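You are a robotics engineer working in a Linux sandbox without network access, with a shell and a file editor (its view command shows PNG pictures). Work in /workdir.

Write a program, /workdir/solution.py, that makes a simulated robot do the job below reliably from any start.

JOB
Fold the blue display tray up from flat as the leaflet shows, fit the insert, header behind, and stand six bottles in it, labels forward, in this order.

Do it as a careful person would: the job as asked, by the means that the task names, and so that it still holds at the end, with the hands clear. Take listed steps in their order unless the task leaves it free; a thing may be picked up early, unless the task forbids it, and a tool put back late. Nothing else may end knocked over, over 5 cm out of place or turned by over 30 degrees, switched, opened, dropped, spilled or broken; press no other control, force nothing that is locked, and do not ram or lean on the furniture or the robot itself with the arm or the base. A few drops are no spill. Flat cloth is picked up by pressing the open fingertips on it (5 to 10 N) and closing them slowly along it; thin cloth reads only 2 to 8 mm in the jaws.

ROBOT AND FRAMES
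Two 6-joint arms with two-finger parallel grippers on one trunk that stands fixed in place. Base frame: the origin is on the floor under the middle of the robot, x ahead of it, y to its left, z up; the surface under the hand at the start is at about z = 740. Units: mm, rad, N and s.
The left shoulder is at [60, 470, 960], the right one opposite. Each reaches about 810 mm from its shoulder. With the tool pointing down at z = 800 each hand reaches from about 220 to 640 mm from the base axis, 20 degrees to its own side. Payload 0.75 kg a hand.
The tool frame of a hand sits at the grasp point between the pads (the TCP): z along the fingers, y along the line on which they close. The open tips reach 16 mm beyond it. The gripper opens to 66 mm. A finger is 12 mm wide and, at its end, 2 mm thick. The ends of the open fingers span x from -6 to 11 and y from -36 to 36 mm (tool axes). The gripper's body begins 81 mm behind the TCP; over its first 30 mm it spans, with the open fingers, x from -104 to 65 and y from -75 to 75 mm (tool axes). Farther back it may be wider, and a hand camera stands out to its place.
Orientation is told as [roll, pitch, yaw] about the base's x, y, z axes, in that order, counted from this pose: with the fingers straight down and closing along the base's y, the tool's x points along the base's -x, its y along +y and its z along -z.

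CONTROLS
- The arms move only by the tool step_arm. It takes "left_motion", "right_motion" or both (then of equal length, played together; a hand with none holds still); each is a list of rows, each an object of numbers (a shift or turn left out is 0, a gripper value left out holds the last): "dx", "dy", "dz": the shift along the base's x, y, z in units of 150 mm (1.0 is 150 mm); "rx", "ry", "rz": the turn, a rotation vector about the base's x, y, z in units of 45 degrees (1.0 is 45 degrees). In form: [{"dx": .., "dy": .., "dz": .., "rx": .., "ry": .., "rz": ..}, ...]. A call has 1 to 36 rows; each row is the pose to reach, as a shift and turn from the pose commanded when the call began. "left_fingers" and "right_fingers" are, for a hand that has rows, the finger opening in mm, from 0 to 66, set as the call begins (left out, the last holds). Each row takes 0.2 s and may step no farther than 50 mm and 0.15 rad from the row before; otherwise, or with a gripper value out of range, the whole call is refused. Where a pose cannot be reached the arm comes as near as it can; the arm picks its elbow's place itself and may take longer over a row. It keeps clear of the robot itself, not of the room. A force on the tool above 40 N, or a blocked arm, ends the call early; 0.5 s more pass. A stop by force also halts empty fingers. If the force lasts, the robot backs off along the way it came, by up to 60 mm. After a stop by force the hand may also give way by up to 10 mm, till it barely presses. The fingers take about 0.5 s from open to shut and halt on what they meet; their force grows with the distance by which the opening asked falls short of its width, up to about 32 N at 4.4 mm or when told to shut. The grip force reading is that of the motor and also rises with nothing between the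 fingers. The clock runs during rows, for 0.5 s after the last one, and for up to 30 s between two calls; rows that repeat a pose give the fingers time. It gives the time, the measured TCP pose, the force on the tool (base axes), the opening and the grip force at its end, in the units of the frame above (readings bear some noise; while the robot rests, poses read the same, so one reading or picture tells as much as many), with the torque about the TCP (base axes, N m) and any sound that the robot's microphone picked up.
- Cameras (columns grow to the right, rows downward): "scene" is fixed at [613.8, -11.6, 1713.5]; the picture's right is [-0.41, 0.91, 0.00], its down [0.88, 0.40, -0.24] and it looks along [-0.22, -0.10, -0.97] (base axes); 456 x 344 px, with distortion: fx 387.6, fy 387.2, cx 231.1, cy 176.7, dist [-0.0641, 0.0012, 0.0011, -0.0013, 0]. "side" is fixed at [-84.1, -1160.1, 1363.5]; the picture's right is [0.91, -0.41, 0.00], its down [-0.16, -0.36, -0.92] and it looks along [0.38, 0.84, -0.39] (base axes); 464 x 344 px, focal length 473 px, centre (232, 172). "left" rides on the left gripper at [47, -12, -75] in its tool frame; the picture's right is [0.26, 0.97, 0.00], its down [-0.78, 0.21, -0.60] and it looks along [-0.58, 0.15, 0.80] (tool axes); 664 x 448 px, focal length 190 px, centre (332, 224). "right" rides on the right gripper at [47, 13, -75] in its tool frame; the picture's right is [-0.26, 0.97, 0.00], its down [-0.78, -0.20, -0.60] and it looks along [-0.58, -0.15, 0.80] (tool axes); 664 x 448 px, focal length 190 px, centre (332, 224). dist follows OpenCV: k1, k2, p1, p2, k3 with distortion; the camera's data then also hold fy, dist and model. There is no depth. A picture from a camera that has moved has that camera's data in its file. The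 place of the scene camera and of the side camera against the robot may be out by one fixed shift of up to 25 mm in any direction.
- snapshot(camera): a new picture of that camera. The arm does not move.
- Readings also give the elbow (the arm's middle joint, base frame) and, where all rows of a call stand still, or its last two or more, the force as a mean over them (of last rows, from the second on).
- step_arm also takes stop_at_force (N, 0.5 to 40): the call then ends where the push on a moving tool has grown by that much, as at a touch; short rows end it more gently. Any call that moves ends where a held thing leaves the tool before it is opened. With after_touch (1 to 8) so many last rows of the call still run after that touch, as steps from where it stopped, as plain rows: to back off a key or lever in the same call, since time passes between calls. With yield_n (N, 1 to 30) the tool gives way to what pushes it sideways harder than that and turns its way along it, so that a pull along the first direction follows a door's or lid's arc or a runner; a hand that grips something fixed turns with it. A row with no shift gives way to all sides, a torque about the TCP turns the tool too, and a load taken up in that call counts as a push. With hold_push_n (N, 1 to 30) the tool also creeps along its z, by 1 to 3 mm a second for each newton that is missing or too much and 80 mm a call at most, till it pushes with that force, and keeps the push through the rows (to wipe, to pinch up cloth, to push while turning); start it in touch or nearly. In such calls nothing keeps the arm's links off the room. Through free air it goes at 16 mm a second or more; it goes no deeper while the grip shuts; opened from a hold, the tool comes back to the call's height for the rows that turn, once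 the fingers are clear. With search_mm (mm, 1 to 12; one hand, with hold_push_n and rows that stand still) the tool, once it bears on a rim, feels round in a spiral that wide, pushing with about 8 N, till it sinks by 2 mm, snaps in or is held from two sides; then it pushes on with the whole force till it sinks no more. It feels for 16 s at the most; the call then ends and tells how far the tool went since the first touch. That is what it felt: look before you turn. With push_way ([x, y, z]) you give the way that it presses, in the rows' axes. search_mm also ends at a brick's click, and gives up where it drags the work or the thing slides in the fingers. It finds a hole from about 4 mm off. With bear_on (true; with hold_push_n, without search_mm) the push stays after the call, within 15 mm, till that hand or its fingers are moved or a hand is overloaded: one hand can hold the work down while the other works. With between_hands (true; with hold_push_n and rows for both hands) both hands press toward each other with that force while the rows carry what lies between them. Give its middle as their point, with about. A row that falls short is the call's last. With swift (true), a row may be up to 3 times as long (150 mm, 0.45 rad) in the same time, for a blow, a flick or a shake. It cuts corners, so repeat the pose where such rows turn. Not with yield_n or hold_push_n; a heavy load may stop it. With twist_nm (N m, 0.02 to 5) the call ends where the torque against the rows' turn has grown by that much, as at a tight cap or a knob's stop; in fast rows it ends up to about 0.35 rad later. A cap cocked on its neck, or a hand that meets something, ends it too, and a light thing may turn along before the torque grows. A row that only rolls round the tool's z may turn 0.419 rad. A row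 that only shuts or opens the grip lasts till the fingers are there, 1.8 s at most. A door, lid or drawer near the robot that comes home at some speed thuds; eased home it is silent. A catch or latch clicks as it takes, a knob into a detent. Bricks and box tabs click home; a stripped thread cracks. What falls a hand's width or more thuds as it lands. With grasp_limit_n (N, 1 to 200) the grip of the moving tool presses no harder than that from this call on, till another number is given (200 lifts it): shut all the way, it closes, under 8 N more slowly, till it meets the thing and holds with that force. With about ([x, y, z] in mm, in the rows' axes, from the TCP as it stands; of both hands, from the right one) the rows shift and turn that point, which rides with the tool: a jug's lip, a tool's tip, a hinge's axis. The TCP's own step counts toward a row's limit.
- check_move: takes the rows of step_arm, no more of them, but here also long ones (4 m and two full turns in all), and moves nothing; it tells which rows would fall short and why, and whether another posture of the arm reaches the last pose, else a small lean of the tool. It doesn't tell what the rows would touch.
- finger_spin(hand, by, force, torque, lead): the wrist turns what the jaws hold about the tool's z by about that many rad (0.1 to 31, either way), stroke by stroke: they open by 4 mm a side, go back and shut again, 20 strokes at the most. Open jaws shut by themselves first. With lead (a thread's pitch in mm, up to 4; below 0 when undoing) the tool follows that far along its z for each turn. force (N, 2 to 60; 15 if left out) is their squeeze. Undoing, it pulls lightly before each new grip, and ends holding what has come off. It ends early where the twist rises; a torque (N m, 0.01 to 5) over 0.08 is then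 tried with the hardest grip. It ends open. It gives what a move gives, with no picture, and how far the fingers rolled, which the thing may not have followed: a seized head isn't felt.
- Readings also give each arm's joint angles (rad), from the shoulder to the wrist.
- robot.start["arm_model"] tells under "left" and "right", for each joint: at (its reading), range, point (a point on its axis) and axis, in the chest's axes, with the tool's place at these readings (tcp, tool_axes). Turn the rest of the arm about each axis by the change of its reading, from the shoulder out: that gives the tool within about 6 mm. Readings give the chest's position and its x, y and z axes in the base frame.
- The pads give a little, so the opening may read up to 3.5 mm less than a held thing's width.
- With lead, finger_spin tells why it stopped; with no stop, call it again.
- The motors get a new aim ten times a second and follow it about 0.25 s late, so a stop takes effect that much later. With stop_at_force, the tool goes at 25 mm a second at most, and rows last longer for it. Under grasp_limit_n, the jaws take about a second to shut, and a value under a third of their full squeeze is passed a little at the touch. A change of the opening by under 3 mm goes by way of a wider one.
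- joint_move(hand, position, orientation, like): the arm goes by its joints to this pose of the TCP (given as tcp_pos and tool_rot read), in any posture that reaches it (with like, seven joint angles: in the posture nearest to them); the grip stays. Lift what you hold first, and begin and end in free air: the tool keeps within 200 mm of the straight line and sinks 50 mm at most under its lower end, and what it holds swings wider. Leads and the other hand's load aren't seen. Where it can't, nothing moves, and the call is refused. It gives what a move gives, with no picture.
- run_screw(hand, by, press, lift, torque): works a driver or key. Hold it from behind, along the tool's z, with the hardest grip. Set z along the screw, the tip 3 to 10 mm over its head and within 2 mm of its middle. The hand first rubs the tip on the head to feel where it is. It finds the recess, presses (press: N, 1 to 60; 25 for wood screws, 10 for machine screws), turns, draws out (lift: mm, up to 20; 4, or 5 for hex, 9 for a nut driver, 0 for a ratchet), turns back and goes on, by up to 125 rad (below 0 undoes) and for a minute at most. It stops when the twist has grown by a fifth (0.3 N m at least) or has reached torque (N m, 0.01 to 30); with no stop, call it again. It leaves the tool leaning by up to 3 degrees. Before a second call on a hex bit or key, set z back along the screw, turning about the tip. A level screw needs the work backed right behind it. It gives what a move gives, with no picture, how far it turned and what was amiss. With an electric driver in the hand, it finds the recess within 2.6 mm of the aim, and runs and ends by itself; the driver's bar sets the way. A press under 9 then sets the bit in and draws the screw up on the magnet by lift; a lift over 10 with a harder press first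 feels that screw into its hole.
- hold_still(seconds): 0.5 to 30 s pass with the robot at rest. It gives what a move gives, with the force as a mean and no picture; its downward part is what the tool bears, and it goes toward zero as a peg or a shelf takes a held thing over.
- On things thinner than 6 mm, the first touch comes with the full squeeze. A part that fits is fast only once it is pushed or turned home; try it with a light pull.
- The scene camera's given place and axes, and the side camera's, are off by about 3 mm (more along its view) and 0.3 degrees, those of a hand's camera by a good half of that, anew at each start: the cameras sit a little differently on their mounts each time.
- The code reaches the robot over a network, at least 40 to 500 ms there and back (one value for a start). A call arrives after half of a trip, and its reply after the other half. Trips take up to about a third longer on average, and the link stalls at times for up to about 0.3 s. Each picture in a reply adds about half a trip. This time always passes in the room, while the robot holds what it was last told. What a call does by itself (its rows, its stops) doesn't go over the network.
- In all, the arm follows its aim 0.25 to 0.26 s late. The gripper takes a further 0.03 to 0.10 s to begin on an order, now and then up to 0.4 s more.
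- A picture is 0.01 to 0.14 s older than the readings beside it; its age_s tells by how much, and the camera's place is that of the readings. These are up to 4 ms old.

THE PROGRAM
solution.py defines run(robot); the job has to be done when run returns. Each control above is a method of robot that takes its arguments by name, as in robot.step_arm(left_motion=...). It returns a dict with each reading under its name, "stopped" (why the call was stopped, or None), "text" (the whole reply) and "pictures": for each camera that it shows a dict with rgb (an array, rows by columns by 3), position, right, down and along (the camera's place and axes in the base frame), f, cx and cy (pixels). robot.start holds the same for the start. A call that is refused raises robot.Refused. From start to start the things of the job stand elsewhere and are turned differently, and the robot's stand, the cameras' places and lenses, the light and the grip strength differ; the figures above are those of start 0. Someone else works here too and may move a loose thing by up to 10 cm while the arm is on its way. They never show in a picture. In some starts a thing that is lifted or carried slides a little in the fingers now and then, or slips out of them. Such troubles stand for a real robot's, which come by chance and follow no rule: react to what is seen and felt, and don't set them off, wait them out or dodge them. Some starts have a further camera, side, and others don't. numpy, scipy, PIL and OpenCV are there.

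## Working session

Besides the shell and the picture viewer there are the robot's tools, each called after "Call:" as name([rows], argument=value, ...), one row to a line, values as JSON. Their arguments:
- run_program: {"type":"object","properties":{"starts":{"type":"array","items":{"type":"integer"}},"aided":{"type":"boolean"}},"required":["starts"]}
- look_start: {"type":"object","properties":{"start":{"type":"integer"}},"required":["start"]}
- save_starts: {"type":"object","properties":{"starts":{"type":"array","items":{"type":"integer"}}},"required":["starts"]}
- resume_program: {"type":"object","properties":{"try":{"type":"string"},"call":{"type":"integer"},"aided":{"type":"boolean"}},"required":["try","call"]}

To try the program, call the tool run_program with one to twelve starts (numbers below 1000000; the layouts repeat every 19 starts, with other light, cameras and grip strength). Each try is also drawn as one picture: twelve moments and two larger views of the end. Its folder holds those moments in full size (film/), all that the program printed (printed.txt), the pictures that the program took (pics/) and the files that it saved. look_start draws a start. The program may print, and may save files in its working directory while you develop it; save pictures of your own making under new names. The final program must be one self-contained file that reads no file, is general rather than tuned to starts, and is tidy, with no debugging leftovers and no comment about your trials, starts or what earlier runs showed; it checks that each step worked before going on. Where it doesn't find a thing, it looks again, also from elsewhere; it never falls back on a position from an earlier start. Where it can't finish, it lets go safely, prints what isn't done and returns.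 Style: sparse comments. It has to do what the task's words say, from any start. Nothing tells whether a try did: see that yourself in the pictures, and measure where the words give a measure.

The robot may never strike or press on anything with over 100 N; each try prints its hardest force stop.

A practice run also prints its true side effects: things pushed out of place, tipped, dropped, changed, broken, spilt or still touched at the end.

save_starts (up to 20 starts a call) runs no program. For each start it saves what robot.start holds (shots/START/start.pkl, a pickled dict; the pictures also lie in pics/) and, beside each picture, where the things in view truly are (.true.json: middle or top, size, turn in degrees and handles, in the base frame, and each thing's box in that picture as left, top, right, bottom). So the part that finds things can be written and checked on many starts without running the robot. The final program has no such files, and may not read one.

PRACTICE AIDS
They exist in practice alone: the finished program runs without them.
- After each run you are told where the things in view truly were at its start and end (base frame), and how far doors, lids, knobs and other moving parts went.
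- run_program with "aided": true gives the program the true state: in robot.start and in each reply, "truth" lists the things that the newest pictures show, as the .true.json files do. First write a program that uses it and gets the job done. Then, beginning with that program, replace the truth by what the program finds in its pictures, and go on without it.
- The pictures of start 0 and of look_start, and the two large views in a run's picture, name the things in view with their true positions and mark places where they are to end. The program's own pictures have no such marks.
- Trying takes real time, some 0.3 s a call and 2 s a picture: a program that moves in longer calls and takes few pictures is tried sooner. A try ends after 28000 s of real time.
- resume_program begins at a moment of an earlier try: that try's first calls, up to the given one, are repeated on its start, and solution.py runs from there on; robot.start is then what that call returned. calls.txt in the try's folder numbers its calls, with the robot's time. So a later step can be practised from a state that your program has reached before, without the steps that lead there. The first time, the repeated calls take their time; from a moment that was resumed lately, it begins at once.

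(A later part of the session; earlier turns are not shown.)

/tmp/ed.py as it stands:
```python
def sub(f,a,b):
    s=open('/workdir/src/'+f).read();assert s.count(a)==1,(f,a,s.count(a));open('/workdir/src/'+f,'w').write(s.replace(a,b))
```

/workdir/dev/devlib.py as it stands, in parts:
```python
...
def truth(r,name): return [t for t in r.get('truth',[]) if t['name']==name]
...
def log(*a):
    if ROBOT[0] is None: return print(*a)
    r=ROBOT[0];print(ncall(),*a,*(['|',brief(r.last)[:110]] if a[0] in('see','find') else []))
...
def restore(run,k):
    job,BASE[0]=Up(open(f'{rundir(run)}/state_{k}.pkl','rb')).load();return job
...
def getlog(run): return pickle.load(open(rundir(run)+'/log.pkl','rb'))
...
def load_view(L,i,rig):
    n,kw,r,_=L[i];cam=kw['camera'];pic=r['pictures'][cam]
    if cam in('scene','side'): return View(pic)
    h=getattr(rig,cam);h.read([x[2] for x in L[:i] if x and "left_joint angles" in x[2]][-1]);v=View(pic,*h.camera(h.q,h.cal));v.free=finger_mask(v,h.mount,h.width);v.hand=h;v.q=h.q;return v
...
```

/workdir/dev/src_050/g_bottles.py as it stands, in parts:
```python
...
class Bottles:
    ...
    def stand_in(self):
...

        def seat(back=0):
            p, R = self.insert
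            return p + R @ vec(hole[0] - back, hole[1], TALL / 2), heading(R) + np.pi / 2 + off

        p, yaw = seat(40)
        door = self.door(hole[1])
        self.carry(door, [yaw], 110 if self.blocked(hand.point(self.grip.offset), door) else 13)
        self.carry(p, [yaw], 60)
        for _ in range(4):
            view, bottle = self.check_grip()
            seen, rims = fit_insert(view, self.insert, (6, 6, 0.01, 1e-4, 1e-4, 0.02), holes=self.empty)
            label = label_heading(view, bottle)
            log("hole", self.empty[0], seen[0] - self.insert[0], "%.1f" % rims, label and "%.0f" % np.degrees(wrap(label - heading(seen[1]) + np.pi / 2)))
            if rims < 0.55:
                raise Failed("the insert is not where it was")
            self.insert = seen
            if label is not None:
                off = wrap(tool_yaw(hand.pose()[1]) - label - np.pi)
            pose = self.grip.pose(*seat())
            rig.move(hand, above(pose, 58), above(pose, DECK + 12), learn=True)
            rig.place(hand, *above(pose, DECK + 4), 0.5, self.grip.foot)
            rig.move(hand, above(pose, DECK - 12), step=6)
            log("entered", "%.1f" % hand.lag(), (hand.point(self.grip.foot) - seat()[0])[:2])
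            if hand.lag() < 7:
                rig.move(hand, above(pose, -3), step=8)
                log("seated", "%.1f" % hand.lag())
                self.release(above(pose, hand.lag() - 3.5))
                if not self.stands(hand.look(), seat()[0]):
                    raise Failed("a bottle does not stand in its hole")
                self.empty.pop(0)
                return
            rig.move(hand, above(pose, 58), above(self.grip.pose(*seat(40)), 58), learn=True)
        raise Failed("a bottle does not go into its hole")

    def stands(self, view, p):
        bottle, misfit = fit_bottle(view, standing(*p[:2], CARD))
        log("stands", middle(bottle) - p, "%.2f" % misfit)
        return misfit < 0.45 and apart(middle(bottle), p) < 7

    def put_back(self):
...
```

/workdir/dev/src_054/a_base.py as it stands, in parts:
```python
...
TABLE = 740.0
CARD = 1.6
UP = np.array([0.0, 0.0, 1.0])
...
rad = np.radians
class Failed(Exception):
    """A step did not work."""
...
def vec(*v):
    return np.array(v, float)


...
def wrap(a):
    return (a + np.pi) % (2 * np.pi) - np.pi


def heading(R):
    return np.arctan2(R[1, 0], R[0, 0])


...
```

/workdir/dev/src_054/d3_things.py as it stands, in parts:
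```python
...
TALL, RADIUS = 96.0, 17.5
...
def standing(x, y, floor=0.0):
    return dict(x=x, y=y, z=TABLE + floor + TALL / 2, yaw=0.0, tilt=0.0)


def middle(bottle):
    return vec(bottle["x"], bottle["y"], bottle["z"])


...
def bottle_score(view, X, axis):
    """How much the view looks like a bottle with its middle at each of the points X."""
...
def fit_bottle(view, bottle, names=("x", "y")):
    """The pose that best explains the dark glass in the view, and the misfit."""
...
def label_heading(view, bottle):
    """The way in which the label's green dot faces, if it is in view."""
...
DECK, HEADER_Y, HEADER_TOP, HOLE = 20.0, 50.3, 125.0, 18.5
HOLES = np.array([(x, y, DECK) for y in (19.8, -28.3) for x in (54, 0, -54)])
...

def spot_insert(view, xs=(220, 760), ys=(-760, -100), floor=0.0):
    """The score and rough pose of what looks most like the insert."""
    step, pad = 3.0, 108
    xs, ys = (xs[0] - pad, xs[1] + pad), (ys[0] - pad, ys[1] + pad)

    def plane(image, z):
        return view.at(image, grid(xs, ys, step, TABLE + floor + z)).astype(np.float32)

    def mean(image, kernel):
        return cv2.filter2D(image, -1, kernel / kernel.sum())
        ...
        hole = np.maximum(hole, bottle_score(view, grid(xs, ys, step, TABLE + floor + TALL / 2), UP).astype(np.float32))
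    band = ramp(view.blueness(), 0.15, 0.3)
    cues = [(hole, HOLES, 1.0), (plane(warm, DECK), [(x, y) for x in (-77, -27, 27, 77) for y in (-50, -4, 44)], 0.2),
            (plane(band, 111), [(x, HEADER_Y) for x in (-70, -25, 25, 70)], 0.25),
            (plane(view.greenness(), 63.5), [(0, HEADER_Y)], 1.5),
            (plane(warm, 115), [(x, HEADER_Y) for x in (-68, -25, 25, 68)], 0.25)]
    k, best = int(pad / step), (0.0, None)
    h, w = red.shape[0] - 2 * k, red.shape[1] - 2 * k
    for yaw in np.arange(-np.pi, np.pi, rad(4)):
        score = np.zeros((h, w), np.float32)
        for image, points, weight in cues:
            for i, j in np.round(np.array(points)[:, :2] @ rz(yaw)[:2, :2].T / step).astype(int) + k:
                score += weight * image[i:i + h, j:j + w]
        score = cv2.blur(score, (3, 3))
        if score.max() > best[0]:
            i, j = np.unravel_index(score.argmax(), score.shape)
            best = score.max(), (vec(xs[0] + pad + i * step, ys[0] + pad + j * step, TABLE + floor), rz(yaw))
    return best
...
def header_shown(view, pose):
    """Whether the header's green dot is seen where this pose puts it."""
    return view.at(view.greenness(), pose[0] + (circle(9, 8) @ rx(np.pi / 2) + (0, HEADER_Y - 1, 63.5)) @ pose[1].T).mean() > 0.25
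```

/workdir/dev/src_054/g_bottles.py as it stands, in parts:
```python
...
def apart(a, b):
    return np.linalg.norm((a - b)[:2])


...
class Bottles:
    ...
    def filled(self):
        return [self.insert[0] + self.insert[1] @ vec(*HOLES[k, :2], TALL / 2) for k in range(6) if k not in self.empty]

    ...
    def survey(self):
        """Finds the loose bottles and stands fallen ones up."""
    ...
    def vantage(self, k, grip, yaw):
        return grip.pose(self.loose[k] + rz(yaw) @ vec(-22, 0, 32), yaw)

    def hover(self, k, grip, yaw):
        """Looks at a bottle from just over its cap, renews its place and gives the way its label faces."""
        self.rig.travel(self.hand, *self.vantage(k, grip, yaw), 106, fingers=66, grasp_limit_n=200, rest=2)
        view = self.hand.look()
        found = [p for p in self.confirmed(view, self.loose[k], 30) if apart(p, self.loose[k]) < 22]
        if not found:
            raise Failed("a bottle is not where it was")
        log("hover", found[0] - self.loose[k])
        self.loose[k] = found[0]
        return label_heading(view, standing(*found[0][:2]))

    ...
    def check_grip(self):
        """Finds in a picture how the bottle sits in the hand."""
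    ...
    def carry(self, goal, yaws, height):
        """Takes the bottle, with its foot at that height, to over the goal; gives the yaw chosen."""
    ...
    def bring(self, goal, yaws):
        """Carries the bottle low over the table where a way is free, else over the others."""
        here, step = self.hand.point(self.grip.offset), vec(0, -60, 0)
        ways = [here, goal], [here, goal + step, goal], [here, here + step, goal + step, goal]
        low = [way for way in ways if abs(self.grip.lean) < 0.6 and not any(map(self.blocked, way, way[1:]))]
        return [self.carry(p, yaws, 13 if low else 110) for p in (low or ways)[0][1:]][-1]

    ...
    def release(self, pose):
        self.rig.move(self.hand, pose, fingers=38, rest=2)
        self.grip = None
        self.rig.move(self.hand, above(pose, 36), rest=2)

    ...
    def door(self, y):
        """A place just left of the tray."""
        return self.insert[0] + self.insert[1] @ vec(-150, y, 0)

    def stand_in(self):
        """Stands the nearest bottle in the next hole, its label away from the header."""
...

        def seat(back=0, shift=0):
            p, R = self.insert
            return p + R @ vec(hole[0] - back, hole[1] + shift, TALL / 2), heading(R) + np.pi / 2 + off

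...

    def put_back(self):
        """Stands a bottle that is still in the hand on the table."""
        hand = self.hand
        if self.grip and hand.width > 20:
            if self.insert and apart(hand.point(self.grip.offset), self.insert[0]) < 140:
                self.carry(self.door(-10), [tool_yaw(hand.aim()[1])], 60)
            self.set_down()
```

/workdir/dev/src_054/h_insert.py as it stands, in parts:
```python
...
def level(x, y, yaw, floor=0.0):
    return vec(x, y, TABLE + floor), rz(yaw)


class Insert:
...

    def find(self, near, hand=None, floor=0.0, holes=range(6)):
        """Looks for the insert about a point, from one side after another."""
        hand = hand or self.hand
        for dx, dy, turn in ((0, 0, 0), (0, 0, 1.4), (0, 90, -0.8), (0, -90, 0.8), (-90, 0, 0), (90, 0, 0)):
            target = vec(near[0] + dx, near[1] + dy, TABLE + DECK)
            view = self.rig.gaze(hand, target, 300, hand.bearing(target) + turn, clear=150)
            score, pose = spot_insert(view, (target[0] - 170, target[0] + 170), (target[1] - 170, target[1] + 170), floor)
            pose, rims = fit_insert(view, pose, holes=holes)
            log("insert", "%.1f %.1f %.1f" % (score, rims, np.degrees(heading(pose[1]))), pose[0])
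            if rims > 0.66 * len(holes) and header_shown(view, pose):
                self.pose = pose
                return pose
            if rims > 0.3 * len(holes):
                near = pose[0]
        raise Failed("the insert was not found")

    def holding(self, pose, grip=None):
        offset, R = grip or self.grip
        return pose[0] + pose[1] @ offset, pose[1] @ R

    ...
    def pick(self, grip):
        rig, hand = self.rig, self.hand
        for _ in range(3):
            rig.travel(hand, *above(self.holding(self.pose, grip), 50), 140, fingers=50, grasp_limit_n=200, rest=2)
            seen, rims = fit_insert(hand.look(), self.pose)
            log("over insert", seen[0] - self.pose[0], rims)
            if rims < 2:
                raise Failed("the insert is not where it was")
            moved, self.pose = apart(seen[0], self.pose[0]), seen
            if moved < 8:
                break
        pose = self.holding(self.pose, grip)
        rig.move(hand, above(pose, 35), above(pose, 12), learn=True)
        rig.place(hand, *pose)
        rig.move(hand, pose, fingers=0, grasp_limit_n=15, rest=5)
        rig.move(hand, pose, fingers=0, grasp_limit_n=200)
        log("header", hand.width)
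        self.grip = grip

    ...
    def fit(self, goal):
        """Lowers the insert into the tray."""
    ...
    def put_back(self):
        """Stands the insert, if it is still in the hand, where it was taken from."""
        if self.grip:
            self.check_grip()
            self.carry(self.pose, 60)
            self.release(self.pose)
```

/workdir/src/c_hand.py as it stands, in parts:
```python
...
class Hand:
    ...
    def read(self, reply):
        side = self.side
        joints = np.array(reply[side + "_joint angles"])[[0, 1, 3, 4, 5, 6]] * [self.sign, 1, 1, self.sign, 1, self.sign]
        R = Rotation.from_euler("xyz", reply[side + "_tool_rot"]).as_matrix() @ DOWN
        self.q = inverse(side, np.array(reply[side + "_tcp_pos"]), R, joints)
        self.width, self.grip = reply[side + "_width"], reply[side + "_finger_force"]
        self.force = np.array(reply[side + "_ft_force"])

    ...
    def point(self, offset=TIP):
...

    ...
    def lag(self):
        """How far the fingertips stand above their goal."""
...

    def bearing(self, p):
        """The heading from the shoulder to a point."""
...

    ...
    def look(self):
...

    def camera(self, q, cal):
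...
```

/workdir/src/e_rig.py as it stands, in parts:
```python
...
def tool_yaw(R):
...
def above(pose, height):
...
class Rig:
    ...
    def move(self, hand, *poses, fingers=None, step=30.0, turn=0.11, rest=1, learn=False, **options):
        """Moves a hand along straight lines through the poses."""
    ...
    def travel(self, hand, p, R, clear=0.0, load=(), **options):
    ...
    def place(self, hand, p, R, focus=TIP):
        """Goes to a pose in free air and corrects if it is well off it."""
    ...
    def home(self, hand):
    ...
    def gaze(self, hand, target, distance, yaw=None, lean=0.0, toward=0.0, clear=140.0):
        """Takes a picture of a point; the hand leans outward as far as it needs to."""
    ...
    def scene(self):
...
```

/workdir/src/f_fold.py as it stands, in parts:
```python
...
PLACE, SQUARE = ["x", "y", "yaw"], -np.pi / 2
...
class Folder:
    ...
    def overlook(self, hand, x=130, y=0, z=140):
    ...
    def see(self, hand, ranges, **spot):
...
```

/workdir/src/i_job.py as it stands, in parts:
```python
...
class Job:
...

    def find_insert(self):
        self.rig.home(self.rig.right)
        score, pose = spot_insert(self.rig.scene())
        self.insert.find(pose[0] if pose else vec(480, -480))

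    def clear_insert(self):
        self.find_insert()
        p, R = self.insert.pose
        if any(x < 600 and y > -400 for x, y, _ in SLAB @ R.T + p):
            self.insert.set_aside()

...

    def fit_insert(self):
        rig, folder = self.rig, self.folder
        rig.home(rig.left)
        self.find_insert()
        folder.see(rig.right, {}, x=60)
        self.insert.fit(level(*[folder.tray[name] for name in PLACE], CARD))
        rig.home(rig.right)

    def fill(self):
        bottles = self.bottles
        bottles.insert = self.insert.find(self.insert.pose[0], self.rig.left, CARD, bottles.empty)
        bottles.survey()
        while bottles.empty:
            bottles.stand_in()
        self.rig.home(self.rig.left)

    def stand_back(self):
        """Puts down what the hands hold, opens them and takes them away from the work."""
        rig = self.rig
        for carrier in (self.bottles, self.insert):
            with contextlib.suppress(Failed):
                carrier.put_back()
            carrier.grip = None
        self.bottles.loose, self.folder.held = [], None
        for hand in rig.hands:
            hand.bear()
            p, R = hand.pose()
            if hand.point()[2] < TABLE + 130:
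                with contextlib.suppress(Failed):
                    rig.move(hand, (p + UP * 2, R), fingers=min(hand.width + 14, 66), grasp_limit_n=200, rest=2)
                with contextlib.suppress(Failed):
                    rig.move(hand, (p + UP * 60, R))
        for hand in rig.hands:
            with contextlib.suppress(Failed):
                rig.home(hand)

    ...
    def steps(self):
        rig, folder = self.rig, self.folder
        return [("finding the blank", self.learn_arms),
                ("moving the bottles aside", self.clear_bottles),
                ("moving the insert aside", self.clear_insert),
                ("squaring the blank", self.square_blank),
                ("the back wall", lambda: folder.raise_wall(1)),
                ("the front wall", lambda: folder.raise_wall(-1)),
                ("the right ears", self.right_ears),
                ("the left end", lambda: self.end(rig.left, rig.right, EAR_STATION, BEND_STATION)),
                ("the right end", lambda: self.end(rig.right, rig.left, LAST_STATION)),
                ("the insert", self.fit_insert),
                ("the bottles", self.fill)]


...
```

View /workdir/pics/sheet.png

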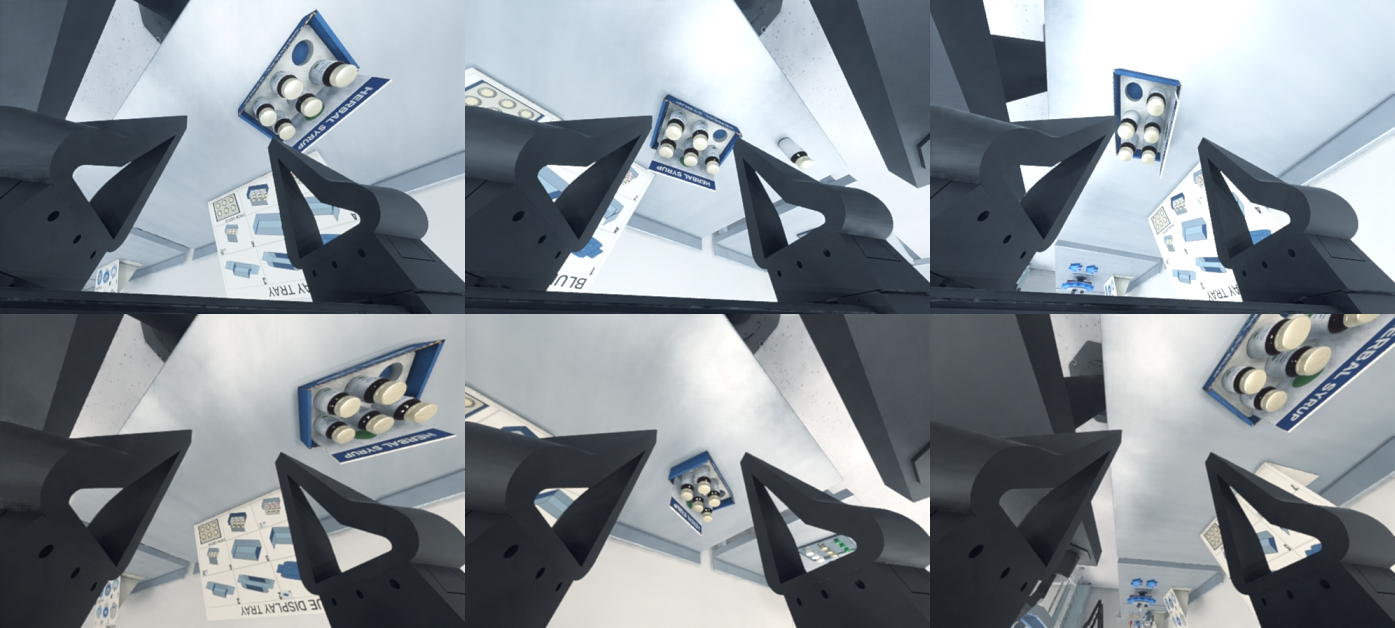

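```bash
cd /workdir && python3 - <<'E'
exec(open('/tmp/ed.py').read())
# clear the header on long ways
sub('g_bottles.py','''        self.rig.travel(self.hand, *self.vantage(k, grip, yaw), 106, fingers=66, grasp_limit_n=200, rest=2)
''','''        clear = 106 if apart(self.hand.point(), self.loose[k]) < 80 else 150
        self.rig.travel(self.hand, *self.vantage(k, grip, yaw), clear, fingers=66, grasp_limit_n=200, rest=2)
''')
s=open('src/g_bottles.py').read()
a=s.index('        def seat(back=0, shift=0):');b=s.index('    def put_back(self):')
s=s[:a]+'''        def seat(back=0):
            p, R = self.insert
            return p + R @ vec(hole[0] - back, hole[1] + 1, TALL / 2), heading(R) + np.pi / 2 + off

        p, yaw = seat(40)
        self.bring(self.door(hole[1]), [yaw])
        self.carry(p, [yaw], 60)
        view, bottle = self.check_grip()
        seen, rims = fit_insert(view, self.insert, (6, 6, 0.01, 1e-4, 1e-4, 0.02), holes=self.empty)
        label = label_heading(view, bottle)
        log("hole", self.empty[0], seen[0] - self.insert[0], "%.1f" % rims, label and "%.0f" % np.degrees(wrap(label - heading(seen[1]) + np.pi / 2)))
        if rims < 0.55:
            raise Failed("the insert is not where it was")
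        self.insert = seen
        if label is not None:
            off = wrap(tool_yaw(hand.pose()[1]) - label - np.pi)
        pose = self.grip.pose(*seat())
        rig.move(hand, above(pose, 58), above(pose, DECK + 12), learn=True)
        rig.place(hand, *above(pose, DECK + 4), self.grip.foot)
        rig.move(hand, above(pose, DECK - 12), step=6)
        log("entered", "%.1f" % hand.lag(), (hand.point(self.grip.foot) - seat()[0])[:2])
        if hand.lag() > 7:
            raise Failed("a bottle does not go into its hole")
        rig.move(hand, above(pose, -3), step=8)
        log("seated", "%.1f" % hand.lag())
        self.release(above(pose, hand.lag() - 3.5))
        if not self.tick_off(hand.look()):
            raise Failed("a bottle does not stand in its hole")

    def tick_off(self, view):
        """Whether a bottle is seen to stand in the next hole, which then counts as filled."""
        p = self.insert[0] + self.insert[1] @ HOLES[self.empty[0]]
        bottle, misfit = fit_bottle(view, standing(*p[:2], CARD))
        log("stands", (middle(bottle) - p)[:2], "%.2f" % misfit)
        stands = misfit < 0.25 and apart(middle(bottle), p) < 8 and bottle_score(view, middle(bottle), UP) > 0.05
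        self.empty = self.empty[int(stands):]
        return stands

'''+s[b:]
open('src/g_bottles.py','w').write(s)
sub('g_bottles.py','''        return [self.carry(p, yaws, 13 if low else 110)''','''        log("bring", "low" if low else "HIGH")
        return [self.carry(p, yaws, 13 if low else 110)''')
sub('d3_things.py','''def spot_insert(view, xs=(220, 760), ys=(-760, -100), floor=0.0):''','''def spot_insert(view, xs=(220, 760), ys=(-760, -100), floor=0.0):''')
sub('d3_things.py','''    for yaw in np.arange(-np.pi, np.pi, rad(4)):
        score = np.zeros''','''    for yaw in np.arange(*((-2.8, -0.3) if floor else (-np.pi, np.pi)), rad(4)):
        score = np.zeros''')
sub('d3_things.py','"""The score and rough pose of what looks most like the insert."""','"""The score and rough pose of what looks most like the insert; on the tray\'s floor its header is behind."""')
s=open('src/h_insert.py').read()
a=s.index('    def find(');b=s.index('    def holding(')
s=s[:a]+'''    def find(self, hand, places, floor=0.0, holes=range(6)):
        """Looks for the insert at one place after another, and again from the side where something like it shows."""
        looks = [(place, 0.0) for place in places]
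        while looks:
            (x, y), turn = looks.pop(0)
            target = vec(min(x, 600), y, TABLE + DECK)
            view = self.rig.gaze(hand, target, 300, hand.bearing(target) + turn, clear=150)
            score, pose = spot_insert(view, (x - 170, x + 170), (y - 170, y + 170), floor)
            pose, rims = fit_insert(view, pose, holes=holes) if pose else (None, 0)
            log("insert", "%.1f %.1f" % (score, rims), pose and (pose[0], round(np.degrees(heading(pose[1])))))
            if rims > 0.66 * len(holes) and (floor or header_shown(view, pose)) and apart(pose[0], vec(x, y, 0)) < 110:
                self.pose = pose
                return pose
            if not turn and pose and (score > 4.2 or rims > 0.3 * len(holes)):
                looks[:0] = [(pose[0][:2], turn) for turn in (0.1, 1.4, -0.9)]
        raise Failed("the insert was not found")

'''+s[b:]
open('src/h_insert.py','w').write(s)
sub('h_insert.py','''        if rims < 2:
            raise Failed("the insert is not in the hand")''','''        if rims < 1.2:
            raise Failed("the insert is not in the hand")''')
sub('h_insert.py','''        if self.grip:
            self.check_grip()
            self.carry(self.pose, 60)''','''        if self.grip and self.hand.width > 0.8:
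            self.carry(self.pose, 60)''')
s=open('src/i_job.py').read()
a=s.index('    def find_insert(');b=s.index('    def clear_insert(')
s=s[:a]+'''    def find_insert(self):
        """Finds the loose insert; the right arm may hide it from the scene camera."""
        rig, guesses = self.rig, []
        for park in (rig.home, rig.aside):
            park(rig.right)
            guesses.append(spot_insert(rig.scene()))
        places = [pose[0][:2] for _, pose in sorted(guesses, key=lambda guess: -guess[0]) if pose]
        self.insert.find(rig.right, places[:1] + [(400, -480), (400, -650), (540, -480), (400, -300)] + places[1:])

'''+s[b:]
a=s.index('    def fit_insert(');b=s.index('    def stand_back(')
s=s[:a]+'''    def fit_insert(self):
        """Fits the insert, unless it is seen to sit in the tray already, and checks it."""
        rig, folder, insert = self.rig, self.folder, self.insert
        rig.home(rig.left)
        for _ in range(2):
            view = folder.overlook(rig.right, x=60)
            seen, rims = fit_insert(view, level(*[folder.tray[name] for name in PLACE], CARD))
            log("in tray", rims, seen[0])
            if rims > 3 and header_shown(view, seen):
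                insert.pose = seen
                return rig.home(rig.right)
            self.find_insert()
            folder.see(rig.right, {}, x=60)
            insert.fit(level(*[folder.tray[name] for name in PLACE], CARD))
        raise Failed("the insert does not sit in the tray")

    def add_bottle(self):
        rig, bottles = self.rig, self.bottles
        if not (bottles.insert and bottles.loose):
            near = (bottles.insert or self.insert.pose)[0]
            if bottles.insert and bottles.tick_off(rig.gaze(rig.left, near, 300, clear=150)):
                return
            places = near[:2] + [(0, 0), (0, 90), (0, -90), (90, 0), (-90, 0)]
            bottles.insert = self.insert.find(rig.left, places, CARD, bottles.empty)
            bottles.survey()
        bottles.stand_in()

'''+s[b:]
s=s.replace('''                ("the bottles", self.fill)]''','''                *[(f"bottle {k + 1}", self.add_bottle) for k in range(6)],
                ("taking the hand away", lambda: rig.home(rig.left))]''')
open('src/i_job.py','w').write(s)
E
cat > /tmp/a.py <<'E'
exec(open('/workdir/dev/devlib.py').read())
import re
np.set_printoptions(precision=1);ims=[]
for n in (112,114,115,122):
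  run=f'055_start{n}'
  L=getlog(run);job=restore(run,10);k0=BASE[0]
  rows=[l.split() for l in open(f'runs/{run}/out.txt') if re.match(r'\d+ insert [\d.]+ ',l) and int(l.split()[0])>k0+5][:4]
  for w in rows:
    i=int(w[0]);v=load_view(L,i,job.rig);r=L[i-1][2];ins=truth(r,'white display insert')
    if not ins: continue
    x,y=ins[0]['centre'][:2]
    sc,pose=spot_insert(v,(x-170,x+170),(y-170,y+170),CARD);p2,rims=fit_insert(v,pose,holes=[5]);print(n,i,'%.1f %.1f'%(sc,rims),p2[0][:2]-(x,y),round(np.degrees(heading(p2[1]))-ins[0]['yaw']))
  sc=[]
  for l in open(f'runs/{run}/out.txt'):
    if re.match(r'\d+ stands',l):
        i=int(l.split()[0]);v=load_view(L,i,job.rig);b=min(truth(L[i-1][2],'syrup bottle'),key=lambda b:apart(vec(*b['centre']),job.rig.left.point()))
        fb,m=fit_bottle(v,standing(*job.rig.left.point()[:2],CARD));sc.append('%.2f/%.2f'%(m,bottle_score(v,middle(fb),UP)))
  print(sc)
E
python3 /tmp/a.py
```

```text
112 700 4.1 1.0 [0.2 2.8] 3
['0.04/0.79', '0.09/0.72', '0.06/0.91', '0.03/0.94', '0.03/0.92', '0.04/0.94']
114 509 5.2 1.0 [-1.4  4.3] 4
114 511 4.8 1.0 [-8.3 -1.5] -5
114 513 4.3 1.0 [-9.1 -1.7] -5
114 515 5.4 1.0 [-6.1 -0. ] -3
['0.04/0.96', '0.05/0.80', '0.06/0.92', '0.03/0.93', '0.03/0.90', '0.06/0.81']
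115 572 6.1 0.6 [ 6.4 -1.3] 0
115 574 5.2 0.6 [ 6.7 -2.1] -1
115 576 5.2 0.0 [13. -5.] -1
115 578 1.5 0.6 [ 2.8 -1.5] -5
['0.04/0.73', '0.06/0.79', '0.09/0.91', '0.04/0.91', '0.05/0.89']
122 587 5.6 1.0 [ 1.2 -4.5] 0
122 589 3.8 1.0 [ 3.1 -2.8] 3
['0.06/0.76', '0.12/0.88', '0.11/0.82', '0.06/0.91', '0.06/0.82', '0.14/0.84']
```

```bash
cd /workdir && python3 - <<'E'
exec(open('/tmp/ed.py').read())
sub('i_job.py','view = folder.overlook(rig.right, x=60)','view = folder.overlook(rig.right, x=60, z=200)')
E
./sol ""; python3 -c "exec(open('/workdir/dev/devlib.py').read())"
```

```text
(no output)
```

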